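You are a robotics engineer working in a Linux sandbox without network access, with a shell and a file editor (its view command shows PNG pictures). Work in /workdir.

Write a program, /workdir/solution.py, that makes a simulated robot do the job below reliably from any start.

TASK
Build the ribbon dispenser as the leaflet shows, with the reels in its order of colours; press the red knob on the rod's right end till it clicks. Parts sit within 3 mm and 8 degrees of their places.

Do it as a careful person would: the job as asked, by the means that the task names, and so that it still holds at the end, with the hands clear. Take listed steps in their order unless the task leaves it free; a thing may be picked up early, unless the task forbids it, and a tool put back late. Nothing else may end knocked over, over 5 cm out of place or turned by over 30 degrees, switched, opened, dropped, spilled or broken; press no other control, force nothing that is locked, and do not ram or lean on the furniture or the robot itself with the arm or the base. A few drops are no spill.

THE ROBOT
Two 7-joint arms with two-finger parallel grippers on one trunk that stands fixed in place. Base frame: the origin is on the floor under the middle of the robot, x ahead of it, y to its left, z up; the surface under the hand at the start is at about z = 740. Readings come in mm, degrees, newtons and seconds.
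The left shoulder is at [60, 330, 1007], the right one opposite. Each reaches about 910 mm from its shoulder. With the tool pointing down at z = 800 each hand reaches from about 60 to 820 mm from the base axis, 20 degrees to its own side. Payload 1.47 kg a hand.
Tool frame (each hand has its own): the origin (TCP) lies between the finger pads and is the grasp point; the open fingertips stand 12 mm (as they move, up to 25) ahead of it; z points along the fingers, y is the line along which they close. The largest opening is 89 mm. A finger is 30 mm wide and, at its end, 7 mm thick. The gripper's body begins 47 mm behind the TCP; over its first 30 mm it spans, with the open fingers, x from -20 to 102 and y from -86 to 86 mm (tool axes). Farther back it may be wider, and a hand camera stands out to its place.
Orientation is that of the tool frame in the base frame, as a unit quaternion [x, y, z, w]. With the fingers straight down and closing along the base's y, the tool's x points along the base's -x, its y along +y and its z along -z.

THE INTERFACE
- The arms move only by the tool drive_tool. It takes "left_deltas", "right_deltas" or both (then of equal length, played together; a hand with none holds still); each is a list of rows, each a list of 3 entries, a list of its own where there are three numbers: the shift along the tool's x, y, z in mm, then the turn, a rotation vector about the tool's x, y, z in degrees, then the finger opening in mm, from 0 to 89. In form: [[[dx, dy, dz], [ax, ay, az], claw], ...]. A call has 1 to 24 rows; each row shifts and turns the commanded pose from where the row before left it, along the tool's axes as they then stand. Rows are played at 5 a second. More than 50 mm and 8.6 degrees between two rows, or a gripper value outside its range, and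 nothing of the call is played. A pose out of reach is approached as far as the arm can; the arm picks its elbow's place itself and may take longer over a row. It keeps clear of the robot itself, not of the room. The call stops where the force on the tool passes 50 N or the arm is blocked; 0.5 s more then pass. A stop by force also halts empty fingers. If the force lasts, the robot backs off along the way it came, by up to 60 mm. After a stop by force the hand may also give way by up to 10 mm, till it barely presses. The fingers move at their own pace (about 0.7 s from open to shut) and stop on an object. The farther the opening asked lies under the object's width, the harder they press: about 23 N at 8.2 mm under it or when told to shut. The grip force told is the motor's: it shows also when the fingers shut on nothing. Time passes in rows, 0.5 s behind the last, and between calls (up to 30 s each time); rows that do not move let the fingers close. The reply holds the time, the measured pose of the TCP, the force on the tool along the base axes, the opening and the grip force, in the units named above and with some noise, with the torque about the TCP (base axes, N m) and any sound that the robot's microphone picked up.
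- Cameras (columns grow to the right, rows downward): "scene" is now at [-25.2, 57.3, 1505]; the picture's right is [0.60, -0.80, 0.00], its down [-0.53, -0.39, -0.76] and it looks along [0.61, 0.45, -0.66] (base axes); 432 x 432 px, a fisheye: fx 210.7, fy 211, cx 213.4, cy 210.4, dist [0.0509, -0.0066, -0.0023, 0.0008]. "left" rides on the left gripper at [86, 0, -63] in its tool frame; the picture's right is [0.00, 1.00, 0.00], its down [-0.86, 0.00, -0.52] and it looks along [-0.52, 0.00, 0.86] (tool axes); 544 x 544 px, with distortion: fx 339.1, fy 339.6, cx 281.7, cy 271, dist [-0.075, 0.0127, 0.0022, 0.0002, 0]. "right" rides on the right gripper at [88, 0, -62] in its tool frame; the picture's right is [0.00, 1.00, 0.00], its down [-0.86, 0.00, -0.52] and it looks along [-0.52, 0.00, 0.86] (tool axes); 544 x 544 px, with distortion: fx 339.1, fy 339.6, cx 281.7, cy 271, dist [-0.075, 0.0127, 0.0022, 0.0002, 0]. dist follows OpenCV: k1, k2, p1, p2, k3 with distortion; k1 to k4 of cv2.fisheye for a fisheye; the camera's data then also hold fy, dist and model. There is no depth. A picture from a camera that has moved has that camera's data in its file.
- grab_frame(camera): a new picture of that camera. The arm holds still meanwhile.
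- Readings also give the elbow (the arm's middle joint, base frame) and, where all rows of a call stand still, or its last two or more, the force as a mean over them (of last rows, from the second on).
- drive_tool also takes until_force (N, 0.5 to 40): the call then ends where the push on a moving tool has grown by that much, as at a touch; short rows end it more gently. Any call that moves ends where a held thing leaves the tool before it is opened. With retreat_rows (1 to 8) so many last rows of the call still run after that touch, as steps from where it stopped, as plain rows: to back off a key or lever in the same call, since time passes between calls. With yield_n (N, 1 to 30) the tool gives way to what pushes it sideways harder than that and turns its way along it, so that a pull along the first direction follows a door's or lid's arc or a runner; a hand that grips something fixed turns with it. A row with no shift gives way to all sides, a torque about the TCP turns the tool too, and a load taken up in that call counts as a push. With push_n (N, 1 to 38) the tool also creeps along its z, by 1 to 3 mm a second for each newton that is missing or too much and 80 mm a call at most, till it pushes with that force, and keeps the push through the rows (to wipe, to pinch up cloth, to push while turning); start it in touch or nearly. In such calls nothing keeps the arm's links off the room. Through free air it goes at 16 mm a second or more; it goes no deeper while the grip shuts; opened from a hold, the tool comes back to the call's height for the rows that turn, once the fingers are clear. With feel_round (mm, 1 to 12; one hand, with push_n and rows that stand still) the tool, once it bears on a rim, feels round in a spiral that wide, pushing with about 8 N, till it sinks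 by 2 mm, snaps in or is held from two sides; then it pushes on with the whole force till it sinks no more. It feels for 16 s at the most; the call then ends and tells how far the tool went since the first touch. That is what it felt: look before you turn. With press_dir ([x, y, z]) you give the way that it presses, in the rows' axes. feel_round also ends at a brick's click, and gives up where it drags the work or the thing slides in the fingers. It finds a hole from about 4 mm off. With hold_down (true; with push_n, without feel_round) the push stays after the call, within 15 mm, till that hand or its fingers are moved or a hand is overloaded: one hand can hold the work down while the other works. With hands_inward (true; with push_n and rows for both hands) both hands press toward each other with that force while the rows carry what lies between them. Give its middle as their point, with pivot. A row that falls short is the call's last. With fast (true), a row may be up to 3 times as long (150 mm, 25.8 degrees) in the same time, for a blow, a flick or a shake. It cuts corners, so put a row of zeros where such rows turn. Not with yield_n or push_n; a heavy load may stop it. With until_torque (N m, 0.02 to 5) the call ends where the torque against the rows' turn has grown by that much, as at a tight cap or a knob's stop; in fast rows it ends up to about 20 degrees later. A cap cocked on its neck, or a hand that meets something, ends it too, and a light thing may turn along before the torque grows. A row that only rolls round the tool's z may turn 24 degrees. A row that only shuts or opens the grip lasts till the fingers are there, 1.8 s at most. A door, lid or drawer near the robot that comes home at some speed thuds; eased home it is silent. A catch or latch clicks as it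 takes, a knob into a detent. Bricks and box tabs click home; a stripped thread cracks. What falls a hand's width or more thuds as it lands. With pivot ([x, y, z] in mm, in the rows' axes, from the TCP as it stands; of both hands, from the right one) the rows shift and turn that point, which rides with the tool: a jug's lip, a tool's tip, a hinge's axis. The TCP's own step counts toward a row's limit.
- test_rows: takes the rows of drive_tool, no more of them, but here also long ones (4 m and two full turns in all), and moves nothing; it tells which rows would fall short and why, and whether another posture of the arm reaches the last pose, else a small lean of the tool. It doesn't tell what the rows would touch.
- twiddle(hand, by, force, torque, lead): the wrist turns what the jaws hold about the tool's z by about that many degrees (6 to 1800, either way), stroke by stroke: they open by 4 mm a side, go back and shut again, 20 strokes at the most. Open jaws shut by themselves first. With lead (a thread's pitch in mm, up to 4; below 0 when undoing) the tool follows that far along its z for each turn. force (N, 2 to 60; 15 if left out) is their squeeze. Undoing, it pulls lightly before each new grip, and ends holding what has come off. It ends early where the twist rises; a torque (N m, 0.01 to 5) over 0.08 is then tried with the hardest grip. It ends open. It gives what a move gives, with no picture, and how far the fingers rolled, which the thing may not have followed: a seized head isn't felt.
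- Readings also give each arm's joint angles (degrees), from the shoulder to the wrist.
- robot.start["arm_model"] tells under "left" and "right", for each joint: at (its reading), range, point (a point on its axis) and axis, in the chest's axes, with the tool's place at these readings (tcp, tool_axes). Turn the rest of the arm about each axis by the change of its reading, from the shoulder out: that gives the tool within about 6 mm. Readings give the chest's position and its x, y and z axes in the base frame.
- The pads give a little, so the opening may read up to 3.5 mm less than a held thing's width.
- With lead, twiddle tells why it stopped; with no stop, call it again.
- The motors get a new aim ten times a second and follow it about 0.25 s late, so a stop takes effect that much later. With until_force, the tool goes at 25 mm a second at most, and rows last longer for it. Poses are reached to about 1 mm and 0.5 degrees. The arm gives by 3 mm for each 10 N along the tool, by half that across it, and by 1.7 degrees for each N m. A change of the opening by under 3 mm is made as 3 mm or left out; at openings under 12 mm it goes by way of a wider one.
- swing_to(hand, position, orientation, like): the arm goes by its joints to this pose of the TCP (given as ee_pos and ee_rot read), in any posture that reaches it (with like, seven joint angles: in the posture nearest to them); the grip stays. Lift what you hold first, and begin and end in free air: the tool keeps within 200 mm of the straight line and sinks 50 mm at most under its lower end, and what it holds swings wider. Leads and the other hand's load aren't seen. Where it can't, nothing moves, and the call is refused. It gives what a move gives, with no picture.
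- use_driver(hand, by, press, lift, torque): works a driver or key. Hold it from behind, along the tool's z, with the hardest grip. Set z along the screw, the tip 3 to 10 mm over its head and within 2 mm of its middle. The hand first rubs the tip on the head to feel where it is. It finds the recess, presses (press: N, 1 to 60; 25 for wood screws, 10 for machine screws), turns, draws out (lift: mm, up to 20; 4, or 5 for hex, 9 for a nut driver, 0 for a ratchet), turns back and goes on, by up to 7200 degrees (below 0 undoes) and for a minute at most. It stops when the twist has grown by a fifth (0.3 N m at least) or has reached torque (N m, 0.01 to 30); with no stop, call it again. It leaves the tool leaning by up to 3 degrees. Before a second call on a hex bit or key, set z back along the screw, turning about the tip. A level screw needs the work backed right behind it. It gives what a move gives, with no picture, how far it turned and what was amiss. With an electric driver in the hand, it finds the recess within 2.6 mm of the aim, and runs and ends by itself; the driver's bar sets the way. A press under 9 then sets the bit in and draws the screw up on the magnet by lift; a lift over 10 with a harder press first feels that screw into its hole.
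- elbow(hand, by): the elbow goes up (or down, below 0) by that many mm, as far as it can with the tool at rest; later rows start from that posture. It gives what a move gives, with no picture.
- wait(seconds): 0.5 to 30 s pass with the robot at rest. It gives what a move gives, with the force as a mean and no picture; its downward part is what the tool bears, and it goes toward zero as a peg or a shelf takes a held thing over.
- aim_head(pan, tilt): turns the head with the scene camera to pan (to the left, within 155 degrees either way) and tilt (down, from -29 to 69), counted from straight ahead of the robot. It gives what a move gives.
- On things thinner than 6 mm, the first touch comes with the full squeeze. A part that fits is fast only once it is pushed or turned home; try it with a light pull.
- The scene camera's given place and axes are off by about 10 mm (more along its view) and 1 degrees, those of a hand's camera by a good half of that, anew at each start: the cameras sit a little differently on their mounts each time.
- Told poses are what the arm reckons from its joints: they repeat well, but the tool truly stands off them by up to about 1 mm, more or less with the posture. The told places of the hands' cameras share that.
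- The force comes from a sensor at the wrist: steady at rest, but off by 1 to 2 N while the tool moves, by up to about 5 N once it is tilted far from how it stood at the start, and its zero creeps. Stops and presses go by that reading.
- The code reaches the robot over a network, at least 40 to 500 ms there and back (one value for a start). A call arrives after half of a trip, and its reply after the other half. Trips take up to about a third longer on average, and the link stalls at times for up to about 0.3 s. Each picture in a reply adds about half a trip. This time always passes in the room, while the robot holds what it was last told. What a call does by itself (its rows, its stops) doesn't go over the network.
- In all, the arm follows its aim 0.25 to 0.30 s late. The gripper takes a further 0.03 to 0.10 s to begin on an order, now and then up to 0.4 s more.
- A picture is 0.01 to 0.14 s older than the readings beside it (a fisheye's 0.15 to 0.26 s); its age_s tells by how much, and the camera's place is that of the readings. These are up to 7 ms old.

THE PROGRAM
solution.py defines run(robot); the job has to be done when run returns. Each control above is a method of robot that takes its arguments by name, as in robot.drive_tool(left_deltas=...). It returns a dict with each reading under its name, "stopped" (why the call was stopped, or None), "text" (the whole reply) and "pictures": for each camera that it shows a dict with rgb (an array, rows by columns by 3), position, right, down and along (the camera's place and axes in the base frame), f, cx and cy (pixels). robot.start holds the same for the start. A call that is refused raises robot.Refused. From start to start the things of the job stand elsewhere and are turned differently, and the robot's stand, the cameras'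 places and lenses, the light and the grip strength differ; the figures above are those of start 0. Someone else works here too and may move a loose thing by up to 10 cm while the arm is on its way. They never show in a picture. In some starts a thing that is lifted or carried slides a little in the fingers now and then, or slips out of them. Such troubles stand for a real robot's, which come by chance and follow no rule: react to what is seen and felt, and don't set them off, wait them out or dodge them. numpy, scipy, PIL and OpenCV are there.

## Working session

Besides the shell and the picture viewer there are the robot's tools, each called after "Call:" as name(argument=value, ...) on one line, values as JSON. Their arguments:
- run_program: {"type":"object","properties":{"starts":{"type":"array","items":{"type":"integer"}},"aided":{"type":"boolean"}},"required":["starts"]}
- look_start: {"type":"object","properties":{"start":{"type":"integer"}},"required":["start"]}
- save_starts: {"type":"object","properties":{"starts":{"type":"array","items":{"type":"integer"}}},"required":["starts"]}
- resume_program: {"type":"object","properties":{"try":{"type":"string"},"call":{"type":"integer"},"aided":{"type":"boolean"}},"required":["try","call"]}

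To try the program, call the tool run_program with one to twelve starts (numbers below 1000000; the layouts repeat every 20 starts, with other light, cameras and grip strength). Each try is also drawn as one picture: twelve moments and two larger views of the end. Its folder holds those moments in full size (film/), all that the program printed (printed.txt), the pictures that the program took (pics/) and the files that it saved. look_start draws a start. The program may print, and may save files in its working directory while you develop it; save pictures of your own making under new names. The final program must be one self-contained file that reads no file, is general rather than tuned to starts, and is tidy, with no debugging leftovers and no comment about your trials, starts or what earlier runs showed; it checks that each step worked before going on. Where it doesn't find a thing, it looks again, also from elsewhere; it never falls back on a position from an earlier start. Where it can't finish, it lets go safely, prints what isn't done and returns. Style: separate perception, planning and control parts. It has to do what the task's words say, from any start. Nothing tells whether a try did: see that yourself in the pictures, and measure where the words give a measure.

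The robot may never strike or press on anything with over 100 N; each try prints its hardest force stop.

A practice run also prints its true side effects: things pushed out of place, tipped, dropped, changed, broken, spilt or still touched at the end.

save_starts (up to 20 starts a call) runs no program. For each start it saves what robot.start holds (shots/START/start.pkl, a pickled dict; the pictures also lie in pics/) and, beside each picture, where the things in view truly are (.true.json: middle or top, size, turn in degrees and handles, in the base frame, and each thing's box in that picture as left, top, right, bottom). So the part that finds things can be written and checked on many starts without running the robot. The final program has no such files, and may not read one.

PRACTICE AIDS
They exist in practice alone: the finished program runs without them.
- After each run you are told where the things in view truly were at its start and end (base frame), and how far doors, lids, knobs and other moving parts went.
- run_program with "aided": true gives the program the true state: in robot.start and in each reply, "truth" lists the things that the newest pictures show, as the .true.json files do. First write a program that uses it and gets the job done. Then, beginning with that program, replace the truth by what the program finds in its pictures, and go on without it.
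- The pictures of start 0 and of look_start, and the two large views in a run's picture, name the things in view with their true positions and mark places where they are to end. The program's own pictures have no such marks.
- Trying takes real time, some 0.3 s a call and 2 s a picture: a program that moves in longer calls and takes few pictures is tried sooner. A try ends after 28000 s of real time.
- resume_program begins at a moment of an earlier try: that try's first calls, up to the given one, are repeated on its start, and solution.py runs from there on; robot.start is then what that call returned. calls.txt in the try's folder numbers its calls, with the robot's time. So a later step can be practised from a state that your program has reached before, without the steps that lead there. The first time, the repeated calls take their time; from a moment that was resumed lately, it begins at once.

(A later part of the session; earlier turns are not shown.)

```bash
cd /workdir && sed -n 1,290p src/d_scene.py
```

```text
# ---------------------------------------------------------------------------
# Perception, second half: finding the things and keeping track of them
# ---------------------------------------------------------------------------

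CELL = 2.0                      # the mesh of maps of the table
LEAFLET_SLOPE = 60.0
ON_TABLE = (20, 20, 0, 0, 0, 10)
IN_SEAT = {"reel": (2, 0.7, 0.4, 0, 1.5, 2), "divider": (0.5, 0.5, 0.3, 0.5, 1.5, 1),
           "cheek": (0.5, 0.5, 0.3, 0.5, 1.5, 1), "rod": (5, 0.7, 0.5, 0, 0.4, 0.5),
           "knob": (2, 1, 0.5, 0, 2, 4), "bar": (5, 0.7, 0.5, 0, 0.4, 0.5)}
LOOSE = (2, 2, 2, 3, 3, 3)
HALF_TURN = turn(z=180)
COLOURS = ("red", "orange", "yellow", "green", "teal", "blue", "purple")
HUE_BORDERS = (10, 37, 80, 160, 202, 270, 330)
LEAST_AGREEMENT = {"board": 0.4, "cheek": 0.33, "divider": 0.33, "reel": 0.25, "rod": 0.18, "knob": 0.2, "bar": 0.25}


def is_brown(colour):
    hue, saturation, brightness = np.moveaxis(colour, -1, 0)
    return ((hue < 27) | (hue > 350)) & (saturation > 0.25) & (saturation < 0.75) & (brightness < 0.46)


def is_pale(colour):
    return (colour[..., 1] < 0.25) & (colour[..., 2] > 0.3)


def is_vivid(colour):
    return (colour[..., 1] > 0.66) & (colour[..., 2] > 0.18)


def colour_index(hue):
    return np.searchsorted(HUE_BORDERS, hue) % len(COLOURS)


def has_colour(colour, name):
    """Wood is near to orange and yellow in hue, so these have to be the more saturated."""
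    least = 0.68 if name in ("orange", "yellow") else 0.45
    return (colour_index(colour[..., 0]) == COLOURS.index(name)) & (colour[..., 1] > least) & (colour[..., 2] > 0.12)


def suits(colour, part):
    """Whether the part could have this colour. The rod's wood is a little redder than the table's."""
    if part.colour:
        return has_colour(colour, part.colour)
    if part.kind == "rod":
        return (np.abs(colour[..., 0] - 26) < 4) & (np.abs(colour[..., 1] - 0.57) < 0.12) & (colour[..., 2] > 0.35)
    return (colour[..., 1] < 0.3) & (colour[..., 2] > 0.2)


FEATURES = {
    "edges": edge_field,
    "brown": lambda image: is_brown(hsv(image))[..., None],
    "white": lambda image: is_pale(hsv(image))[..., None] - 0.5,
    "parts": lambda image: (is_vivid(hsv(image)) | is_pale(hsv(image)))[..., None],
}


def patch(x0, x1, y0, y1, weight):
    """Rows of x, y and value, which fill a rectangle and sum to the weight."""
    points = Box([x0, y0, 0], [x1, y1, 0]).lattice(1.0)
    points[:, 2] = weight / len(points)
    return points


def surround(x, y, weight, width=14.0):
    return np.vstack([patch(-x, x, y, y + width, weight * 0.35), patch(-x, x, -y - width, -y, weight * 0.35),
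                      patch(x, x + width, -y, y, weight * 0.15), patch(-x - width, -x, -y, y, weight * 0.15)])


def stencil(kind, seats):
    """How a board or holder with parts at these places looks from above: layers of height, feature and rows."""
    shape = SHAPES[kind]
    x, y, _ = shape.hull.high
    if kind == "board":
        top = shape.points[:, 2] == BOARD_TOP
        layers = [(BOARD_TOP, "edges", np.hstack([shape.points[top, :2], shape.tangents[top, :2] * 2 / top.sum()]))]
    else:
        layers = [(8.0, "brown", np.vstack([patch(-x, x, -y, y, 1), surround(x + 4, y + 4, -1)]))]
    spots = [(carry(pose, SHAPES[part].middle * [1, 0, 1]), SHAPES[part].hull.high)
             for part, pose in seats if part not in ("rod", "bar")]
    if spots:
        rows = [patch(at[0] - size[0], at[0] + size[0], at[1] - size[1] * 0.7, at[1] + size[1] * 0.7, 1 / len(spots))
                for at, size in spots]
        layers.append((spots[0][0][2] + 5, "parts", np.vstack(rows + [surround(x + 10, y + 20, -1)])))
    return layers


LEAFLET_STENCIL = [(0.0, "white", np.vstack([patch(-208, 208, 1, 11, 1), patch(-208, 208, -13, -1, -1),
                                             patch(-232, -214, 1, 11, -0.1), patch(214, 232, 1, 11, -0.1)]))]


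def scan(views, table, layers, yaws, count, apart_by=30.0):
    """The best places on the table for a stencil, as pairs of score and pose."""
    x, y = np.meshgrid(np.arange(130, 930, CELL), np.arange(-560, 900, CELL))
    reach = int(max(np.linalg.norm(rows[:, :2], axis=1).max() for _, _, rows in layers) / CELL) + 2
    maps = []
    for height, feature, _ in layers:
        grid = np.dstack([x, y, np.full(x.shape, table + height)])
        flats = [view.flatten(grid) for view in views]
        mean = sum(FEATURES[feature](image) * seen[..., None] for image, seen in flats)
        mean = mean / np.maximum(sum(seen * 1.0 for _, seen in flats), 1)[..., None]
        maps.append(np.pad(mean.astype(np.float32), ((reach, reach), (reach, reach), (0, 0))))
    best, best_yaw = np.full(x.shape, -np.inf), np.zeros(x.shape)
    for yaw in yaws:
        spin, score = turn(z=yaw)[:2, :2].T, 0.0
        for (_, feature, rows), seen in zip(layers, maps):
            values = rows[:, 2:]
            if feature == "edges":
                values = -doubled(unit(values @ spin)) * np.linalg.norm(values, axis=1, keepdims=True)
            cells = np.round(rows[:, :2] @ spin / CELL).astype(int) + reach
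            template = np.zeros((2 * reach + 1, 2 * reach + 1, values.shape[1]), np.float32)
            np.add.at(template, (cells[:, 1], cells[:, 0]), values)
            score = score + cv2.matchTemplate(seen, template, cv2.TM_CCORR)
        best_yaw[score > best] = yaw
        best = np.maximum(best, score)
    found = []
    for _ in range(count):
        cell = np.unravel_index(best.argmax(), best.shape)
        found.append((best[cell], shift(x[cell], y[cell]) @ turn(z=best_yaw[cell])))
        best[np.hypot(x - x[cell], y - y[cell]) < apart_by] = -np.inf
    return found


class Clue(Trace):
    """What a view shows of a lost part: its colour, and edges, as far as the other things don't account for them."""

    def __init__(self, view, part, others):
        self.view, self.shape = copy.copy(view), part.shape
        points, tangents = part.shape.edges(300 * UP)
        few = np.linspace(0, len(points) - 1, 70).astype(int)
        self.points, self.tangents = points[few], tangents[few]
        self.edges, self.colour = view.field.copy(), suits(hsv(view.balanced), part).astype(np.float32)
        for trace in traces_of([view], others, others):
            for pixel in np.round(trace.project()[1]).astype(int).tolist():
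                cv2.circle(self.edges, pixel, 3, (0, 0), -1)
            if trace.thing.colour == part.colour and trace.thing.kind in IN_SEAT:
                cv2.fillConvexPoly(self.colour, cv2.convexHull(trace.project()[1].astype(np.int32)), 0)

    def score(self, poses, scale):
        """How well the part would suit the picture at each of the poses, give or take so many mm."""
        if self.shape.flanks:
            poses = rolled(poses, self.view.eye - poses[:, :3, 3])
        self.view.field = cv2.GaussianBlur(self.edges, (0, 0), scale / 2) * (1 + scale / 5)
        colour = cv2.GaussianBlur(self.colour, (0, 0), scale / 2)
        return (pick(colour, self.view.project(carry_all(poses, self.shape.core[:40]))).mean(axis=1)
                + 2 * self.support(poses).mean(axis=1))


def strew(shape, points, chance):
    """Poses in which the shape covers the points: most of them level, on a face or upright, the rest anyhow."""
    count = len(points)
    sixes = np.zeros((count, 6))
    sixes[:, 4] = chance.choice([0, 90, -90] if shape.hull.high[0] < 50 else [0], count)
    poses = twists(chance.uniform(-180, 180, (count, 1)) * [0, 0, 0, 0, 0, 1]) @ twists(sixes)
    poses[::3, :3, :3] = Rotation.from_quat(chance.normal(size=(len(poses[::3]), 4))).as_matrix()
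    poses[:, :3, 3] = points - np.einsum("nij,nj->ni", poses[:, :3, :3], chance.choice(shape.core, count))
    return poses


def hunt(clues, points, floor):
    """The poses that suit the clues best. Guesses through the points are bettered by trial, in ever finer steps."""
    shape, chance = clues[0].shape, np.random.default_rng(0)
    middle, size = shift(*shape.middle), np.linalg.norm(shape.hull.high - shape.middle)

    def judge(poses, scale):
        poses[:, 2, 3] += np.maximum(floor - carry_all(poses, clues[0].points)[..., 2].min(axis=1), 0)
        return sum(clue.score(poses, scale) for clue in clues)

    poses = strew(shape, chance.choice(points, 12000), chance)
    scores = judge(poses, 8)
    for scale, count in ((8, 200), (6, 150), (5, 100), (4, 80), (3, 60), (3, 50), (2, 40), (2, 30), (1.5, 30), (1, 30)):
        poses = poses[np.argsort(-scores)[:count]]
        steps = chance.normal(size=(count, 40, 6)) * scale * np.repeat([0.6, 45 / size], 3)
        steps *= chance.choice([0, 0.5, 1, 4], steps.shape, p=[0.35, 0.3, 0.27, 0.08])
        steps[:, 0], steps[:, 1:4] = 0, 180 * np.eye(6)[3:]
        trials = poses[:, None] @ middle @ twists(steps.reshape(-1, 6)).reshape(count, -1, 4, 4) @ inverse(middle)
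        scores = judge(trials.reshape(-1, 4, 4), scale).reshape(count, -1)
        poses, scores = trials[np.arange(count), scores.argmax(axis=1)], scores.max(axis=1)
    return poses[np.argsort(-scores)]


class Scene:
    """What the robot knows of its cameras, the table and the things on it."""

    def __init__(self):
        self.mounts = {hand: Link(CAMERA_MOUNT, (8, 8, 10, 0.6, 0.6, 0.6)) for hand in HANDS}
        self.lenses = {hand: Lens() for hand in HANDS}
        self.fingers = [Thing("fingers", hand, np.eye(4), (0.05, 0.05, 0.2, 0, 0, 0)) for hand in HANDS]
        self.table = Thing("table", None, shift(z=740.0), (0, 0, 8, 0, 0, 0))
        self.things, self.leaflets = [], []
        self.first_views = []

    @property
    def height(self):
        return self.table.pose()[2, 3]

    def all_of(self, *kinds):
        return [thing for thing in self.things if thing.kind in kinds]

    def the(self, kind):
        return next(iter(self.all_of(kind)), None)

    def load(self, carrier):
        return [thing for thing in self.things if thing.parent is carrier]

    def settle(self, views, things, reaches=((5, 3), (2, 2)), also=()):
        """Fits the things to the views and tells for each how well it agrees with them."""
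        slack = [link for view in views for chain in view.tools.values() for link in chain[1:]]
        for stage in reaches:
            traces = traces_of(views, things, self.things)
            fit(traces, [thing.link for thing in things] + slack + list(also), stage)
        return {thing: agreement([trace for trace in traces if trace.thing is thing]) for thing in things}

    def best_views(self, views, thing, count):
        """The views that show most of a thing, near ones first."""
        def worth(view):
            points = carry(thing.pose(view.tools), thing.shape.core)
            return view.shows(points).mean() ** 3 / np.linalg.norm(points[0] - view.eye)

        return sorted(views, key=worth, reverse=True)[:count]

    def core_colours(self, views, thing):
        others = [other for other in self.things if other is not thing]
        found = [np.zeros((0, 3))]
        for view in views:
            points = carry(thing.pose(view.tools), thing.shape.core)
            seen = view.shows(points, others)
            if seen.any():
                found.append(view.colours(points[seen]))
        return np.vstack(found)

    def take_stock(self, views):
        """Finds all things afresh. Returns the kind of one that is missing, or None."""
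        self.things = []
        self.sight_cameras(views)
        for kind in ("board", *SEATS):
            if not self.find(views, kind):
                return kind
        self.calibrate(views)
        self.learn_colours(views)
        self.find_leaflets(views)
        if len(self.all_of("cheek")) != 2:
            return "pair of cheeks"
        return None if len({reel.colour for reel in self.all_of("reel")} - {None}) == 5 else "colour of each reel"

    # The cameras

    def sight_cameras(self, views):
        """Finds roughly how each camera sits on its hand, from the open fingers."""
        for fingers in self.fingers:
            own, mount = [view for view in views if view.hand == fingers.parent], self.mounts[fingers.parent]
            sweep(traces_of(own[:2], [fingers], []), mount, (21, 21, 28, 0, 0, 0), (1.5, 1.5, 2.5, 1, 1, 1))
            fit(traces_of(own, [fingers], []), [mount], (5, 4, 3, 2))

    def calibrate(self, views):
        """Fits cameras, table and things to all views at once."""
        self.first_views = views
        cameras = [*self.mounts.values(), *self.lenses.values(), self.table.link]
        self.settle(views, self.things + self.fingers, ((8, 6, 5, 4), (4, 4, 3, 3)), cameras)
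        self.tell_ends(views)
        sharp = [thing for thing in self.things if thing.kind not in SEATS]
        holders = [holder.link for holder in self.all_of(*SEATS)]
        return self.settle(views, sharp + self.fingers, ((3, 3, 2, 2, 2),), cameras + holders)

    # The board and the holders

    def find(self, views, kind):
        """Finds the board or a holder, with what it carries. Tells whether it is there."""
        carrier = self.the(kind)
        new = carrier is None
        if new:
            carrier = Thing(kind, self.table, np.eye(4), ON_TABLE)
            self.things += [carrier] + [Thing(kinds[0], carrier, pose, IN_SEAT[kinds[0]])
                                        for kinds, pose in SEATS.get(kind, [])]
        load, before = self.load(carrier), carrier.link
        layers = stencil(kind, [(part.kind, part.link.mean) for part in load])
        yaws = np.arange(0, 180 if new and kind != "board" else 360, 4.0)
        tries = []
        for score, pose in scan(views, self.height, layers, yaws, 3):
            if score < 0.3 or tries and score < 0.7 * tries[0][2]:
                break
            for flip in (np.eye(4), shift(y=2 * SLOT_Y) @ HALF_TURN) if kind == "board" else (np.eye(4),):
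                carrier.put(self.table, pose @ flip, ON_TABLE)
                tries.append((self.home_in(self.best_views(views, carrier, 3), carrier), carrier.link, score))
        share, carrier.link, _ = max(tries, key=lambda entry: entry[0] + entry[2], default=(0, before, 0))
        if share < 0.25:
            carrier.link = before
            if new:
```

```bash
cd /workdir && sed -n 291,560p src/d_scene.py
```

```text
                self.things = [thing for thing in self.things if thing not in [carrier] + load]
            return False
        if new:
            self.tell_parts(self.best_views(views, carrier, 4), carrier)
        return True

    def home_in(self, views, carrier, span=9.0):
        """Brings a roughly known carrier and its load on to the edges. Tells the agreement."""
        shares = []
        group = [carrier] + self.load(carrier)
        sweep(traces_of(views, group, self.things), carrier.link, (span, span, 0, 0, 0, 4), (1.5, 1.5, 1, 1, 1, 1))
        for view in views:
            start = carrier.link.pose
            traces = traces_of([view], group, self.things)
            fit(traces, [carrier.link], (6, 4, 3, 2))
            shares.append((agreement(traces), carrier.link.pose))
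            carrier.link.pose = start
        share, carrier.link.pose = max(shares, key=lambda entry: entry[0])
        return share

    def tell_parts(self, views, holder):
        """Finds out by their colours which kind of part each seat holds, and where the cheeks' arms are."""
        def share(part, test):
            return test(self.core_colours(views, part)).sum()

        for part in self.load(holder):
            if part.kind == "divider" and share(part, is_vivid) > share(part, is_pale):
                part.kind, part.shape = "cheek", SHAPES["cheek"]
                self.choose_way(part, lambda: share(part, is_vivid))
            elif part.kind == "bar":
                self.choose_way(holder, lambda: share(part, is_pale))

    @staticmethod
    def choose_way(thing, merit):
        """Turns a thing round if that has more merit."""
        links = [Link(pose, thing.link.spread) for pose in (thing.link.pose, thing.link.pose @ HALF_TURN)]
        merits = []
        for thing.link in links:
            merits.append(merit())
        thing.link = links[int(np.argmax(merits))]

    def tell_ends(self, views):
        """Finds out at which end the rod has its head, and as far as can be seen the knob its bore."""
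        rod, knob = self.the("rod"), self.the("knob")

        def merit(part):
            sweep(traces_of(views, [part], self.things), part.link, (12, 0, 0, 0, 0, 0), (1, 1, 1, 1, 1, 1))
            return self.settle(views, [part])[part]

        self.choose_way(rod, lambda: merit(rod))
        self.choose_way(knob, lambda: merit(knob))

    def tell_bore(self, view, knob):
        """Turns the knob round if the face that it shows to the camera is not the one that was expected."""
        pose = knob.pose(view.tools)
        eye = unit(carry(inverse(pose), view.eye))
        x = KNOB_HALF * np.sign(eye[0])
        middle = view.colours(carry(pose, np.vstack([circle(x, radius)[::6] for radius in (1.5, 3, 4.5)])))[:, 2]
        rim = view.colours(carry(pose, circle(x, 6.7)[::6]))[:, 2]
        if abs(eye[0]) > 0.3 and (np.percentile(middle, 20) / np.median(rim) < 0.8) != (x < 0):
            knob.put(knob.parent, knob.link.pose @ HALF_TURN, knob.link.spread)

    def learn_colours(self, views):
        for part in self.all_of("reel", "cheek", "knob"):
            colours = self.core_colours(views, part)
            hues = colours[is_vivid(colours), 0]
            if len(hues):
                part.colour = COLOURS[np.bincount(colour_index(hues)).argmax()]

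    # Keeping track

    def has_its_colour(self, views, part):
        """Whether a part has the right colour, if the views show enough of it to tell."""
        colours = self.core_colours(views, part)
        return len(colours) <= 20 or part.kind in ("board", "rod") or suits(colours, part).mean() > 0.25

    def confirms(self, views, part, share):
        """Whether a fitted part has both the edges and the colour that it should have. A pale one takes on the tint
        of what is near, so very good edges will do for it."""
        spare = share - LEAST_AGREEMENT[part.kind]
        return spare > 0.25 and not part.colour or spare > 0 and self.has_its_colour(views, part)

    def follow(self, views, carrier):
        """Fits a carrier and its load anew, if they are still near where they were. Tells whether they are."""
        group = [carrier] + self.load(carrier)
        before = [thing.link.pose for thing in group]
        share, best = 0.45, before
        for span in (0.0, 15.0):
            for thing, pose in zip(group, before):
                thing.link.pose = pose
            carrier.put(self.table, before[0], ON_TABLE)
            if span:
                self.home_in(views, carrier, span)
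            fit(traces_of(views, group, self.things), [carrier.link], (6, 4))
            self.settle(views, group, ((3, 2, 2),))
            share, best = max((share, best), (agreement(traces_of(views, group, self.things)),
                                              [thing.link.pose for thing in group]), key=lambda entry: entry[0])
            if share > (0.7 if carrier.kind in SEATS else 0.45):
                break
        for thing, pose in zip(group, best):
            thing.link.pose = pose
        if best is not before and carrier.kind in SPACING:
            self.count_seats(views, carrier)
        return best is not before

    def count_seats(self, views, carrier):
        """Slots and seats look alike, so a fit may lie some of them off. Shifts it to where most of it agrees."""
        fitted, tries = carrier.link.pose, []
        for count in range(-3, 4):
            carrier.link.pose = fitted @ shift(count * SPACING[carrier.kind])
            traces = traces_of(views, [carrier] + self.load(carrier), self.things)
            merit = agreement(traces) ** 2 * sum(trace.trust.sum() for trace in traces)
            tries.append((merit if count else 1.05 * merit + 1, carrier.link.pose))
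        carrier.link.pose = max(tries, key=lambda entry: entry[0])[1]
        carrier.link.mean = carrier.link.mean @ inverse(fitted) @ carrier.link.pose

    def reseat(self, holder):
        """Takes the parts in a holder to sit just as it has them, where it leaves them no play."""
        for part in self.load(holder):
            part.link.mean = min((seat @ flip for _, seat in SEATS[holder.kind] for flip in (np.eye(4), HALF_TURN)),
                                 key=lambda seat: sum(apart(seat, part.link.pose)))
            part.link.pose = part.link.mean @ twist(part.link.strayed() * (part.link.spread > 1.5))

    def swung(self, views, part):
        """Finds how far a part that is pinched has swung about the line between the fingers."""
        x, z, angle = np.mgrid[-8:9:2, -8:9:2, -50:51:2].reshape(3, -1)
        pivot = shift(z=fingertip(views[0].openings[part.parent]) - 5)
        poses = pivot @ twists(np.column_stack([x, 0 * x, z, 0 * x, angle, 0 * x])) @ inverse(pivot) @ part.link.pose
        traces, tool = traces_of(views, [part], self.things), pose_of(views[0].tools[part.parent])
        support = sum(trace.support(tool @ poses).sum(axis=1) for trace in traces) - np.abs(angle) / 5
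        part.put(part.parent, poses[support.argmax()], LOOSE)

    def sees(self, views, part):
        """Fits a part closely, and if that fails a little farther off. Tells whether it is there."""
        before = part.link
        part.link = copy.copy(before)
        if self.confirms(views, part, self.settle(views, [part], ((5, 4, 3), (2, 2)))[part]):
            return True
        part.link = copy.copy(before)
        level = np.sqrt(np.maximum(1 - part.pose(views[0].tools)[2, :3] ** 2, 0))
        sweep(traces_of(views, [part], self.things), part.link, np.r_[6 * level, 0, 0, 0], (0.8, 0.8, 0.8, 1, 1, 1))
        part.link.mean = part.link.pose
        if self.confirms(views, part, self.settle(views, [part], ((3, 2), (2, 2)))[part] - 0.1):
            return True
        part.link = before
        return False

    def gauge(self, views, part):
        """Measures how a part sits between the fingers, where it may have slid. Tells whether that worked."""
        before, loose, tries = part.link, part.link.spread > 1.5, []
        down = -part.pose(views[0].tools)[2, :3]
        for span, sunk in ((3.0, 0), (9.0, 6), (9.0, 18)):
            part.put(part.parent, before.pose @ shift(*sunk * down * loose[:3]), before.spread)
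            spans, steps = loose * np.array([span] * 3 + [span * 1.7] * 3), np.array([1.0] * 3 + [1.5] * 3)
            if part.shape.hull.high[0] > 50:
                spans[3:], steps[3:] = spans[3:] / 3, steps[3:] / 3
            sweep(traces_of(views, [part], self.things), part.link, spans, steps * (1.3 if sunk else 1))
            part.link.mean = part.link.pose
            share = self.settle(views, [part], ((4, 3), (2, 2)))[part]
            if not sunk and self.confirms(views, part, share - 0.25):
                return True
            if self.confirms(views, part, share):
                tries.append((share - (0.03 if sunk else 0), part.link))
        part.link = max(tries, key=lambda entry: entry[0], default=(0, before))[1]
        return bool(tries)

    @staticmethod
    def coloured(points, masks):
        """For some hundreds of points, in how many of the views they lie on the mask."""
        pixels = [view.project(points.reshape(-1, 100, 3)) for view, _ in masks]
        hits = sum(pick(mask, at) for (_, mask), at in zip(masks, pixels))
        seen = sum(pick(np.ones_like(mask), at) for (_, mask), at in zip(masks, pixels))
        return (hits / np.maximum(seen, 2.5)).ravel()

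    def stale(self, points, part):
        """How far the first views already showed a part's colour at the points, away from the holders."""
        masks = [(view, suits(hsv(view.balanced), part).astype(np.float32)) for view in self.first_views]
        share = self.coloured(points, masks)
        for holder in self.all_of(*SEATS):
            share[holder.shape.hull.at(holder.pose()).gap(points * [1, 1, 0] + self.height * UP) < 25] = 0
        return share

    def fresh_colour(self, clues, part, spot, reach):
        """Points about a spot at which the views show a part's colour, where the first views did not."""
        points = np.random.default_rng(0).normal(size=(300000, 3)) * [reach, reach, 25]
        points = np.column_stack([spot[:2] + points[:, :2], self.height + np.abs(points[:, 2])])
        now = self.coloured(points, [(clue.view, clue.colour) for clue in clues])
        best = np.argsort(-now)[:20000]
        return points[best][np.argsort(self.stale(points[best], part) - now[best])[:500]]

    def niches(self, part):
        """Poses of a part in the free seats and places that it could have dropped into."""
        poses = [self.the("board").pose() @ place for place in (ALL_PLACES[part.kind] if part.shape.flanks else SLOTS)]
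        poses += [self.the(holder).pose() @ seat for holder in SEATS for kinds, seat in SEATS[holder]
                  if part.kind in kinds]
        taken = [thing.pose() for thing in self.all_of(*IN_SEAT)
                 if thing is not part and thing.shape.flanks == part.shape.flanks]
        return [pose @ flip for pose in poses if all(apart(pose, other)[0] > 8 for other in taken)
                for flip in (np.eye(4), HALF_TURN)]

    def guesses(self, clues, part, spot, reach):
        """Poses that a lost part may have. The knob's outline tells little of its turn, so each turn is tried."""
        poses, known = [], []
        for pose in hunt(clues, self.fresh_colour(clues, part, spot, reach), self.height):
            core = carry(pose, part.shape.core)
            if len(poses) < 6 and all(tree.query(core)[0].max() > 4 for tree in known):
                poses.append(pose)
                known.append(cKDTree(core))
        if part.kind == "knob":
            turns = [turn(z=yaw) for yaw in range(0, 360, 20)] + [turn(y=90), turn(y=-90)]
            poses += [shift(*poses[0][:3, 3]) @ way for way in turns]
        return poses + [pose for pose in self.niches(part) if np.linalg.norm(pose[:2, 3] - spot[:2]) < 1.5 * reach]

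    def seek(self, views, part, spot, reach):
        """Looks for a part that may lie anyhow, about so far from a spot. Leaves it at the likeliest pose, and tells
        whether that is sure."""
        others = [thing for thing in self.things if thing is not part]
        clues, tries = [Clue(view, part, others) for view in views], []
        for pose in self.guesses(clues, part, spot, reach):
            part.put(self.table, inverse(self.table.pose()) @ pose, LOOSE)
            near = self.best_views(views, part, 4)
            share = self.settle(near, [part], ((4, 3), (3, 2, 2)))[part]
            merit = np.mean([clue.score(part.pose()[None], 1.0) for clue in clues])
            old = self.stale(carry(part.pose(), part.shape.core[:100]), part).mean() > 0.4
            sure = self.confirms(near, part, share - (0.32 if old else 0.12))
            tries.append((share + merit - 0.3 * old, sure, part.link.pose))
        _, sure, pose = max(tries, key=lambda entry: entry[0])
        part.put(self.table, rolled(pose, UP) if part.shape.flanks else pose, LOOSE)
        if part.kind == "knob":
            self.tell_bore(max(near, key=lambda view: abs(unit(carry(inverse(part.pose()), view.eye))[0])), part)
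        return sure

    def bare(self, points):
        """Whether one of the first views showed bare wood at these points on the table."""
        wood = np.zeros(len(points), bool)
        for view in self.first_views:
            hue, saturation, brightness = view.colours(points).T
            wood |= (view.shows(points) & (np.abs(hue - 33) < 8) & (np.abs(saturation - 0.48) < 0.17)
                     & (brightness > 0.25))
        return wood

    # The leaflets

    def find_leaflets(self, views):
        """Finds the sheets that lean at the back by their lower edges."""
        found = scan(views, self.height, LEAFLET_STENCIL, np.arange(-120, -59, 1.0), 2, apart_by=400.0)
        self.leaflets = [self.table.pose() @ pose @ turn(x=LEAFLET_SLOPE) for score, pose in found if score > 0.06]

    def read_order(self):
        """The reels from left to right, as a leaflet's last panel shows them from above; None if none is read."""
        reels = self.all_of("reel")
        x, y = np.meshgrid(np.arange(65.0, 215.0), np.arange(20.0, 85.0))
        readings = []
        for leaflet, view in itertools.product(self.leaflets, self.first_views):
            image, seen = view.flatten(carry(leaflet, np.dstack([x, y, np.zeros(x.shape)])))
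            spots = []
            for reel in reels:
                cover = cv2.blur((has_colour(hsv(image), reel.colour) & seen) * 1.0, (9, 25))
                best = cover >= cover.max() - 0.05
                spots.append((np.median(x[best]), cover.max()))
            places, covers = np.array(spots).T
            gaps = np.diff(np.sort(places))
            if covers.min() > 0.5 and np.ptp(gaps) < 0.4 * gaps.mean():
                readings.append((covers.min(), np.argsort(places)))
        return [reels[i] for i in max(readings, key=lambda entry: entry[0])[1]] if readings else None
```

```bash
cd /workdir && cat src/e_planning.py
```

```text
# ---------------------------------------------------------------------------
# Planning: grasps, vantages, routes, and a site for the board
# ---------------------------------------------------------------------------

OPEN = 89.0
SHOULDER = {"left": np.array([60.0, 330.0, 1007.0]), "right": np.array([60.0, -330.0, 1007.0])}
SIDE = {"left": 1.0, "right": -1.0}
OTHER = {"left": "right", "right": "left"}
UPPER_ARM, FOREARM = 298.0, 354.0
FINGERS_DOWN = turn(y=180)
FACING = -90.0                  # the board's yaw when its front is turned to the robot
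MOST_TILT = 62.0                # of a tool that takes or places something
CRAMPED = 40.0                  # a grasp that costs this much would touch something else
HOPELESS = 150.0                # a grasp that costs this much is not tried
MEETING = np.array([430.0, 0.0, 190.0])     # where a part is handed on, over the table


def pointing(yaw, lean=0.0):
    """The tool pointing down, its camera on the side opposite to the yaw; a lean lifts the camera."""
    return turn(z=yaw) @ turn(y=lean) @ FINGERS_DOWN


def looking_at(point, distance, yaw, pitch):
    """The tool's pose for its camera to look at a point, toward the yaw and pitched from straight down."""
    tool = pointing(yaw, 31.1 - pitch)
    camera = tool @ CAMERA_MOUNT
    return shift(*(np.asarray(point) - distance * camera[:3, 2] - camera[:3, 3])) @ tool


def raised(pose, height):
    return shift(z=height) @ pose


def backed(tool, distance):
    return tool @ shift(z=-distance)


def tilt(tool):
    return angle_between(tool[:3, 2], -UP)


def heading(tool):
    _, _, z, w = Rotation.from_matrix(tool[:3, :3] @ FINGERS_DOWN[:3, :3]).as_quat()
    return wrap(2 * np.degrees(np.arctan2(z, w)))


def bearing(hand, tool):
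    offset = tool[:3, 3] - SHOULDER[hand]
    return np.degrees(np.arctan2(offset[1], offset[0]))


def winding(hand, tool):
    """About how far the last joint is turned from one of its stops; the other is at 360."""
    return (SIDE[hand] * (heading(tool) - bearing(hand, tool))) % 360.0


def wrist(hand, tool):
    flange = carry(tool, [0, 0, -247])
    inward = SHOULDER[hand] - flange
    return flange + 76 * unit(inward - (inward @ tool[:3, 2]) * tool[:3, 2])


def high_elbow(hand, tool):
    """Where the elbow is when it is held as high as it can be."""
    end = wrist(hand, tool)
    span = min(np.linalg.norm(end - SHOULDER[hand]), UPPER_ARM + FOREARM - 1)
    along = unit(end - SHOULDER[hand])
    run = (span ** 2 + UPPER_ARM ** 2 - FOREARM ** 2) / (2 * span)
    return SHOULDER[hand] + run * along + np.sqrt(max(UPPER_ARM ** 2 - run ** 2, 0)) * unit(UP - along[2] * along)


def forearm(hand, tool):
    end = wrist(hand, tool)
    return Box([-52, -52, -50], [52, 52, FOREARM], frame(end, UP, high_elbow(hand, tool) - end))


def strain(hand, tool):
    """A cost for poses near the end of the arm's reach or of the last joint's travel, or with the wrist straight."""
    end = wrist(hand, tool)
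    stretch, bend = np.linalg.norm(end - SHOULDER[hand]), angle_between(end - high_elbow(hand, tool), tool[:3, 2])
    excess = (stretch - 595) / 10, (abs(winding(hand, tool) - 180) - 135) / 7, (32 - bend) / 4
    return sum(max(over, 0) ** 2 for over in excess)


def closeness(gap, wish):
    """A cost for a gap that is narrower than wished."""
    return 8 * (max(wish - gap, 0) / wish) ** 2 + (CRAMPED - 5 * gap if gap < 0.3 else 0)


def track(hand, start, wound, goals, step=40.0):
    """The poses, one for each row, that lead through the goals. The tool turns the way that its last joint allows."""
    poses = []
    for goal in goals:
        rewound = winding(hand, goal)
        if abs(wrap(rewound - wound)) < 20:
            rewound = wound + wrap(rewound - wound)
        yaw, spin = heading(start), SIDE[hand] * (rewound - wound) + bearing(hand, goal) - bearing(hand, start)
        first = shift(*-start[:3, 3]) @ start @ inverse(pointing(yaw))
        last = shift(*-goal[:3, 3]) @ goal @ inverse(pointing(yaw + spin))
        move = goal[:3, 3] - start[:3, 3]
        count = int(np.ceil(max(np.linalg.norm(move) / step, (abs(spin) + apart(first, last)[1]) / 8, 1)))
        for share in np.arange(1, count + 1) / count:
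            lean = blend(first, last, share)
            poses.append(shift(*(start[:3, 3] + share * move)) @ lean @ pointing(yaw + spin * share))
        poses.append(poses[-1])
        start, wound = goal, rewound
    return poses


def hand_skin(opening, *others):
    """Points on a hand, and on its fingers also at other openings."""
    return np.vstack([box.skin(5.0 if i < 4 else 14.0) for i, box in enumerate(hand_boxes(opening))]
                     + [box.skin(5.0) for other in others for box in hand_boxes(other)[:4]])


class Grip:
    """How a kind of thing is held: the opening before, its width, the opening after, the tool's poses on it with
    their costs, the turns of the thing that make no difference, how it may slide in the fingers, and its weight."""

    def __init__(self, opening, width, release, holds, ways, play=LOOSE, weight=0.2):
        self.opening, self.width, self.release = opening, width, release
        self.holds = sorted(holds, key=lambda option: option[0])
        self.ways, self.play, self.weight = np.array(ways), play, weight


def holds(point, pasts, width, yaws, leans=(0,), side=np.eye(4), extra=0.0):
    """Poses of the tool whose fingertips go past a point by some distance, each with a cost; the deeper the better.
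    The tool comes from above, or from where side turns that."""
    return [(extra + abs(lean) / 40 + (max(pasts) - past) / 2,
             backed(shift(*point) @ side @ pointing(yaw, lean), fingertip(width) - past))
            for past in pasts for yaw in yaws for lean in leans]


AS_IS = [np.eye(4)]
EITHER_FACE = [np.eye(4), HALF_TURN]
ROLLED = [turn(x=angle) for angle in np.arange(0, 360, 7.5)]
ROLLED_EITHER_END = ROLLED + [HALF_TURN @ way for way in ROLLED]
PLATE_PLAY = (0.15, 3, 3, 5, 0.4, 0.4)
PLATE_LEANS = (0, 12, 24, 36, -12, -24, -36)
ROD_HEAD = (ROD_NECK - 1.5 - FINGER_HALF, 0, 0)
KNOB_HOLDS = [(price, shift(1.5 + FINGER_HALF - KNOB_HALF + back) @ hold) for yaw, extra in ((180, 0), (0, 8))
              for back, past, dearer in ((0, 9, 0), (0, 6, 3), (7, 6, 12))
              for price, hold in holds((0, 0, 0), (past,), 22, (yaw,), extra=extra + dearer)]
# A knob that stands on its bore is taken aslant, with a corner of each finger pointing at the table.
KNOB_HOLDS += [(12, hold @ shift(FINGER_HALF))
               for _, hold in holds((1 - KNOB_HALF, 0, 0), (0,), 22, (180,), (-35, -45))]
BAR_HOLDS = [hold for x in (0, -30, 30) for past, extra in ((4.5, 0), (1.8, 8))
             for hold in holds((x, 0, 0), (past,), 8, (0,), extra=extra + abs(x) / 8)]
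GRIPS = {
    "board": Grip(58, 44, 58, holds((0, SLOT_Y, 15), (0,), 44, (0, 180)), AS_IS, weight=3.0),
    "cheek": Grip(24, 6, 18, holds((0, 0, 42), (20, 16, 12, 4), 6, (-90, 90), PLATE_LEANS), AS_IS, PLATE_PLAY),
    "divider": Grip(24, 6, 18, holds((0, 0, 42), (20, 16, 12, 4), 6, (-90,), PLATE_LEANS), EITHER_FACE, PLATE_PLAY),
    "reel": Grip(70, 56, 66, holds((0, 0, 0), (22, 17, 12, 7), 56, (0,), (0, 10, 20, -10, -20)), ROLLED_EITHER_END,
                 (3, 0.2, 3, 0, 5, 0.7), 1.0),
    "rod": Grip(36, 22, 36, holds(ROD_HEAD, (20, 14, 9), 22, (0,)) + holds(ROD_HEAD, (14, 9), 22, (180,), extra=10),
                ROLLED, (3, 1.2, 5, 0, 3, 0.7), 0.35),
    "knob": Grip(29, 22, 36, KNOB_HOLDS, ROLLED, (3, 0.2, 3, 0, 5, 1)),
    "bar": Grip(22, 8, 13, BAR_HOLDS, ROLLED_EITHER_END, (3, 0.2, 3, 0, 3, 0.5), 0.6),
}
BAR_WAYS = np.array([turn(x=35) @ way for way in EITHER_FACE])      # the hand leans away from the reels

# Where a part that lies badly can be pinched: the point between the fingers, the ways across, the width, how far the
# fingertips go past the point, and a cost, which is high where little room is left for the other hand to take over.
THROUGH, SIDEWAYS, UPRIGHT = np.eye(3)[:, None]
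RADIAL = [way[:3, 1] for way in ROLLED[:24:2]]
PLATE_PINCHES = [((0, 0, 27), UPRIGHT, 54, (6, 2, 0.5), 6), ((0, 0, 7), THROUGH, 6, (7, 0), 0),
                 ((0, 0, 30), THROUGH, 6, (7, 0), 6)]
PINCHES = {
    "cheek": [((0, -15, 12.3), SIDEWAYS, 74, (6, 2, 0.5), 0), ((0, -42, 20), UPRIGHT, 18.7, (6, 2, 0.5), 0),
              ((0, -42, 16), THROUGH, 6, (7, 0), 2)] + PLATE_PINCHES,
    "divider": [((0, 0, z), SIDEWAYS, 44, (6, 2, 0.5), price) for z, price in ((7, 0), (12, 2))] + PLATE_PINCHES,
    "reel": [((0, 0, 0), RADIAL, 56, (7, 0), 0), ((0, 0, 0), THROUGH, 22, (-8, -16), 6)],
    "rod": [((x, 0, 0), RADIAL, 8, (3.5, 1.5), price) for x, price in ((25, 0), (70, 1), (-30, 6))],
    "knob": [((-3, 0, 0), RADIAL, 22, (0,), 10), ((0, 0, 0), RADIAL, 22, (7, 3), 16),
             ((0, 0, 0), THROUGH, 19, (7, 3), 16)],
    "bar": [((x, 0, 0), RADIAL, 8, (4.5, 1.8), 0) for x in (-64, 64)],
}


def rescues(part):
    """Grips for a part that lies badly, from above as far as its pose allows."""
    up = part.pose()[2, :3]
    for room, (point, ways, width, pasts, price) in itertools.product((14, 6), PINCHES[part.kind]):
        for across in ways:
            if abs(up @ across) < 0.75:
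                side = frame((0, 0, 0), np.cross(across, up), up - (up @ across) * across)
                options = holds(point, pasts, width, (0, 180), (0, 20, -20, 40, -40), side, price + (14 - room) / 3)
                options = [(cost + abs(x) / 4, hold @ shift(x)) for cost, hold in options for x in (0, 6, -6, 12, -12)]
                yield Grip(min(width + room, OPEN), width, min(width + 10, OPEN), options, AS_IS,
                           weight=GRIPS[part.kind].weight)


def fits(part, hold, width):
    """Whether a hand with this hold on a part meets nothing of it but what it is to grip."""
    points = carry(inverse(hold), part.shape.points)
    return min(box.gap(points).min() for box in hand_boxes(width + 1)) > -0.1


def beside(part, first, widths, handovers):
    """Those of the handovers that leave room for a hand with this first hold, the dearer the less they leave."""
    boxes = [box.at(first) for width in widths for box in hand_boxes(width)]
    for price, way, hold in handovers:
        if angle_between(first[:3, 2], (way @ hold)[:3, 2]) < 2 * MOST_TILT:
            points = carry(way @ hold, hand_skin(GRIPS[part.kind].opening))
            if all(box.gap(points).min() > 1 for box in boxes):
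                yield price + closeness(min(box.gap(points).min() for box in boxes), 10), way, hold


class Planner:
    """Chooses poses and ways that keep clear of what the scene holds. The stance tells how the hands stand."""

    def __init__(self, scene, stance):
        self.scene, self.stance = scene, stance
        self.balked = []        # poses of a tool at which taking something has failed

    def held_by(self, hand):
        return next((thing for thing in self.scene.things if thing.parent == hand), None)

    def fixtures(self, without=()):
        """Boxes about the table, the leaflets and all that is not in a hand."""
        boxes = [Box([-2000, -2000, -50], [2000, 2000, 0], self.scene.table.pose())]
        boxes += [Box([-214, -50, -90], [214, 310, 2], pose) for pose in self.scene.leaflets]
        for thing in self.scene.things:
            if thing not in without and not thing.in_hand():
                boxes += [box.at(thing.pose()) for box in thing.shape.boxes]
        return boxes

    def arm_boxes(self, hand):
        tool, held = self.stance.aim[hand], self.held_by(hand)
        boxes = [box.at(tool, 6.0) for box in hand_boxes(self.stance.width(hand))] + [forearm(hand, tool)]
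        return boxes + ([box.at(tool @ held.link.pose) for box in held.shape.boxes] if held else [])

    def body(self, opening, held=None):
        """Points on a hand and on what it holds, in the tool frame."""
        points = hand_skin(round(opening))
        return np.vstack([points, carry(held.link.pose, held.shape.skin)]) if held else points

    @staticmethod
    def gaps(hand, tool, body, boxes):
        """How far a hand at this pose, with its forearm, stays from each box; far counts as 40."""
        points = np.vstack([carry(tool, body), forearm(hand, tool).centreline()])
        radii = np.r_[np.zeros(len(body)), np.full(len(points) - len(body), 55.0)]
        gaps = np.full(len(boxes), 40.0)
        rough = points[::12]
        for i, box in enumerate(boxes):
            if box.gap(rough).min() < 130:
                gaps[i] = min((box.gap(points) - radii).min(), 40.0)
        return gaps

    def cost(self, hand, tool, body, boxes, wish=8.0):
        return strain(hand, tool) + closeness(self.gaps(hand, tool, body, boxes).min(), wish)

    def best_way(self, hand, pose, ways, hold, body, boxes, bound=np.inf):
        """The cost, and the turn of the thing at this pose, with which a hold on it suits the hand best."""
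        tools, best = pose @ ways @ hold, (bound, None)
        for i in np.argsort(tools[:, 2, 2]):
            price = tilt(tools[i]) / 15
            if tilt(tools[i]) > MOST_TILT or price >= best[0]:
                break
            price += sum(12 * np.exp(-sum(apart(tools[i], tool)) / 25) for tool in self.balked)
            for back, share in ((0, 1.0), (9, 0.3), (30, 0.2), (60, 0.3)):
                if price + share * strain(hand, backed(tools[i], back)) >= best[0]:
                    break
                price += share * self.cost(hand, backed(tools[i], back), body, boxes)
            else:
                best = min(best, (price, ways[i]), key=lambda option: option[0])
        return best

    def place_way(self, hand, part, place, hold, bound=np.inf):
        grip = GRIPS[part.kind]
        ways, without = grip.ways, [part]
        if part.kind == "bar":
            ways, without = BAR_WAYS, [part] + self.scene.all_of("reel")
        pose = self.scene.the("board").pose() @ place
        return self.best_way(hand, pose, ways, hold, hand_skin(grip.release), self.fixtures(without), bound)

    def grasp(self, hand, part, grips, sequel, bound):
        """The cost, the grip, the turn of the part and the hold on it that are best, with the cost of their sequel."""
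        best, boxes = (bound, None, None, None), self.fixtures([part])
        for grip in grips:
            body = hand_skin(grip.opening, grip.width)
            for price, hold in grip.holds:
                if price >= best[0]:
                    break
                cost, way = self.best_way(hand, part.pose(), grip.ways, hold, body, boxes, best[0] - price)
                if way is not None:
                    cost += price + sequel(grip, hold, best[0] - price - cost) + 1e-6
                    best = min(best, (cost, grip, way, hold), key=lambda option: option[0])
        return best

    def direct(self, hand, part, place, bound=HOPELESS):
        """The grasp that best suits both taking a part and putting it in its place."""
        return self.grasp(hand, part, [GRIPS[part.kind]],
                          lambda _, hold, left: self.place_way(hand, part, place, hold, left)[0], bound)

    def rescue(self, hand, part, handovers, bound=HOPELESS):
        """The best grasp for just taking a part up; if it can be, such that one of the handovers can follow."""
        def sequel(grip, hold, _):
            if not fits(part, hold, grip.width):
                return np.inf
            return 25 if handovers and not any(beside(part, hold, (grip.width, grip.release), handovers)) else 0

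        return self.grasp(hand, part, rescues(part), sequel, bound)

    def handovers(self, taker, part, place):
        """Costs, turns of a part and holds with which a hand could take it over and put it in its place."""
        grip = GRIPS[part.kind]
        priced = [(price + self.place_way(taker, part, place, hold, 20.0)[0], hold) for price, hold in grip.holds]
        return [(price, way, hold) for price, hold in priced if price < 20
                for way in grip.ways[::max(1, len(grip.ways) // 24)]]

    def meetings(self, giver, opening, part, handovers):
        """Ways to hand a part on, the best first: the giver's pose, the taker's turn of the part and its hold."""
        taker, first, options = OTHER[giver], inverse(part.link.pose), []
        for price, way, hold in beside(part, first, (self.stance.width(giver), opening), handovers):
            second = way @ hold
            across = backed(second, 150)[:3, 3] - backed(first, 150)[:3, 3]
            between = inverse(frame(part.shape.middle, across, first[:3, 2] + second[:3, 2]))
            for yaw in range(-60, 61, 20):
                pose = frame(MEETING + self.scene.height * UP, turn(z=yaw)[:3, 1] * SIDE[taker], -UP) @ between
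                cost = (price + abs(yaw) / 20 + abs(tilt(pose @ first) - 45) / 15
                        + strain(giver, pose @ first) + strain(taker, pose @ second))
                options.append((cost, pose @ first, way, hold))
        return [option[1:] for option in sorted(options, key=lambda option: option[0])]

    def drag(self, part):
        """The hand and its two poses for drawing a part into the open, with the shut fingers pressed on it."""
        pose, boxes, best = part.pose(), self.fixtures([part])[1:], (np.inf, None, None, None)
        points, middle = carry(pose, part.shape.points), carry(pose, part.shape.core.mean(axis=0))

        def room(move):
            gaps = np.min([box.gap(points + move) for box in boxes], axis=0)
            return gaps.min(), np.minimum(gaps, 40).mean()

        for yaw, length in itertools.product(range(0, 360, 20), (25, 45, 65)):
            move = length * turn(z=yaw)[:3, 0]
            squeeze = min(room(0)[0], 0) - min(room(move * share)[0] for share in (0.25, 0.5, 0.75, 1))
            price = 2 * max(squeeze, 0) + room(0)[1] - room(move)[1] + length / 60
            price += 10 * (not self.scene.bare((middle + move)[None] * [1, 1, 0] + self.scene.height * UP)[0])
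            for hand, spin in itertools.product(HANDS, range(0, 360, 45)) if price < best[0] else []:
                tool = backed(shift(*middle[:2], points[:, 2].max()) @ pointing(spin), fingertip(0))
                cost = price + sum(self.cost(hand, shift(*move * share) @ tool, hand_skin(0), boxes)
                                   for share in (0, 0.5, 1))
                best = min(best, (cost, hand, tool, shift(*move) @ tool), key=lambda option: option[0])
        return best[1:]

    def clear_spot(self, hand):
        """The tool's pose for setting down what it holds on bare table, where both hands can get at it. A round thing
        is laid on its side."""
        held, tool = self.held_by(hand), self.stance.aim[hand]
        body = self.body(self.stance.width(hand), held)

        def awkward(pose):
            fall = carry(pose @ held.link.pose, held.shape.points)[:, 2].min() - carry(pose, body)[:, 2].min()
            return abs((pose @ held.link.pose)[2, 0]) + fall / 40 + max(tilt(pose) - 45, 0) / 5 + tilt(pose) / 500

        if held.shape.flanks:
            tool = min((tool @ turn(y=angle) for angle in range(-90, 91, 5)), key=awkward)
        middle = carry(tool @ held.link.pose, held.shape.middle)
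        tool = shift(-middle[0], -middle[1], self.scene.height - carry(tool, body)[:, 2].min()) @ tool
        boxes, around = self.fixtures()[1:], Box([-50, -50, 0], [50, 50, 0]).lattice(25.0) + self.scene.height * UP

        def cost(spot):
            over = shift(*spot + (self.scene.height + 20) * UP)
            return (self.cost(hand, shift(*spot) @ tool, body, boxes, 40) + np.linalg.norm((spot - MEETING)[:2]) / 150
                    + sum(strain(either, over @ pointing(180)) for either in HANDS) / 4
                    + 30 * (1 - self.scene.bare(around + spot).mean()))

        return shift(*min(Box([340, -300, 0], [620, 300, 0]).lattice(20.0), key=cost)) @ tool

    def route(self, hand, goal, opening):
        """The poses of a clear way to the goal, and by how much it falls short of being clear."""
        start, wound, held = self.stance.aim[hand], self.stance.wound(hand), self.held_by(hand)
        body = self.body(self.stance.width(hand), held)
        if not held and abs(opening - self.stance.width(hand)) > 3:
            body = np.vstack([body, self.body(opening)])
        fixtures, arm = self.fixtures(), self.arm_boxes(OTHER[hand])
        boxes = fixtures + arm
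        room, step = (24.0, 25.0) if held else (13.0, 40.0)
        wanted = np.minimum(np.minimum(self.gaps(hand, start, body, boxes), room) - 1, np.r_[
            self.gaps(hand, goal, body, fixtures) - 1, np.full(len(arm), 5.0)])
        if (self.gaps(hand, goal, body, boxes) < wanted).any():
            return [], np.inf
        best = ([], np.inf)
        for vias in self.detours(hand, start, goal):
            poses, short = track(hand, start, wound, vias + [goal], step), 0.0
            for gaps in self.gaps_along(hand, [start] + poses, body, boxes):
                short = max(short, (wanted - gaps).max())
                if short >= best[1]:
                    break
            best = min(best, (poses, short), key=lambda option: option[1])
            if short <= 0:
                break
        return best

    def gaps_along(self, hand, poses, body, boxes):
        """The gaps at the poses, and between them where something is near."""
        before = self.gaps(hand, poses[0], body, boxes)
        for a, b in zip(poses, poses[1:]):
            after = self.gaps(hand, b, body, boxes)
            yield after
            if before.min() + after.min() < 60 and sum(apart(a, b)) > 8:
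                yield from (self.gaps(hand, blend(a, b, share), body, boxes) for share in (0.5, 0.25, 0.75))
            before = after

    @staticmethod
    def detours(hand, start, goal):
        """Lists of poses to pass, the shortest ways first."""
        yield []
        top = max(start[2, 3], goal[2, 3])
        for rise, back, out in sorted(itertools.product((0, 18, 40, 75, 130), (0, 40, 90), (0, 90)), key=sum):
            over = [raised(pose, top + rise - pose[2, 3]) for pose in (start, goal)]
            aside = [shift(-back, SIDE[hand] * out) @ pose for pose in over] if back or out else []
            yield over[:1] + aside + over[1:]

    @staticmethod
    def standoff(part, hold, opening):
        """How far back from a hold on a part the fingertips are clear of it."""
        return max(fingertip(opening) - carry(inverse(hold), part.shape.skin)[:, 2].min(), 0.0) + 6

    def rest(self, hand, others):
        """A pose high at the hand's own side, out of the way of these poses of the other, and wound much as it is."""
        side = max(420, *(SIDE[hand] * pose[1, 3] + 330 for pose in others))
        tool = shift(370, SIDE[hand] * side, self.scene.height + 240)
        wound = np.clip(self.stance.wound(hand), 60, 300)
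        return tool @ pointing(bearing(hand, tool) + SIDE[hand] * wound)

    def vantages(self, hand, sample, points, wishes):
        """Poses for a hand to see the points, the best first, of wishes that give cost, distance, yaw and pitch."""
        boxes = self.fixtures() + self.arm_boxes(OTHER[hand])
        wishes, priced, given = sorted(wishes, reverse=True), [], []
        while wishes or priced:
            if wishes and not (priced and priced[-1][0] <= wishes[-1][0]):
                price, *where = wishes.pop()
                tool = looking_at(points.mean(axis=0), *where)
                view = sample.moved({hand: tool, OTHER[hand]: self.stance.aim[OTHER[hand]]},
                                    {hand: OPEN, OTHER[hand]: self.stance.width(OTHER[hand])})
                price += self.cost(hand, tool, hand_skin(OPEN), boxes, wish=25.0)
                price += 12 * (1 - view.shows(points, self.scene.things).mean())
                priced = sorted(priced + [(price, tool)], key=lambda option: -option[0])
                continue
            tool = priced.pop()[1]
            if all(sum(apart(tool, other)) > 45 for other in given):
                given.append(tool)
                yield tool

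    def site(self):
        """The pose on the table at which the board is best built on; its present one if that will do."""
        board = self.scene.the("board")
        here = board.pose()
        boxes = self.fixtures([board] + self.scene.load(board))[1:]
        leaflets = boxes[:len(self.scene.leaflets)]
        footprint = Box([-92, -45, 0], [92, 45, 0]).lattice(15.0)
        axle = shift(0, SLOT_Y, AXLE_Z + 14)

        def cost(pose):
            gap = min(box.gap(carry(pose, board.shape.skin)).min() for box in boxes)
            total = (max(18 - gap, 0) / 4) ** 2 + (100 if gap < 4 else 0) + (wrap(yaw_of(pose) - FACING) / 18) ** 2
            total += strain("right", pose @ SLOTS[0] @ shift(z=110) @ pointing(-90, 12))
            total += strain("left", pose @ BAYS[-1] @ shift(z=70) @ pointing(0, -5))
            for hand, x, yaw in (("left", -275, 0), ("left", -98, 0), ("right", 125, 180)):
                total += self.cost(hand, pose @ axle @ shift(x) @ pointing(yaw), hand_skin(36), leaflets, 20.0)
            return total

        if cost(here) < 3:
            return here
        sites = [shift(x, y) @ shift(*here[:3, 3]) @ turn(z=FACING + yaw)
                 for x in range(-60, 61, 15) for y in range(-60, 61, 20) for yaw in range(-24, 25, 8)]
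        sites = [pose for pose in sites if min(box.gap(carry(pose, footprint)).min() for box in boxes) > 4]
        ranked = sorted(((cost(pose) + apart(pose, here)[0] / 60 + 1.5, pose) for pose in sites), key=lambda o: o[0])
        for price, pose in ranked:
            if price > cost(here):
                break
            spots = carry(pose, footprint)
            if (self.scene.bare(spots) | (board.shape.hull.at(here).gap(spots) < 12)).mean() > 0.93:
                return pose
        return here
```

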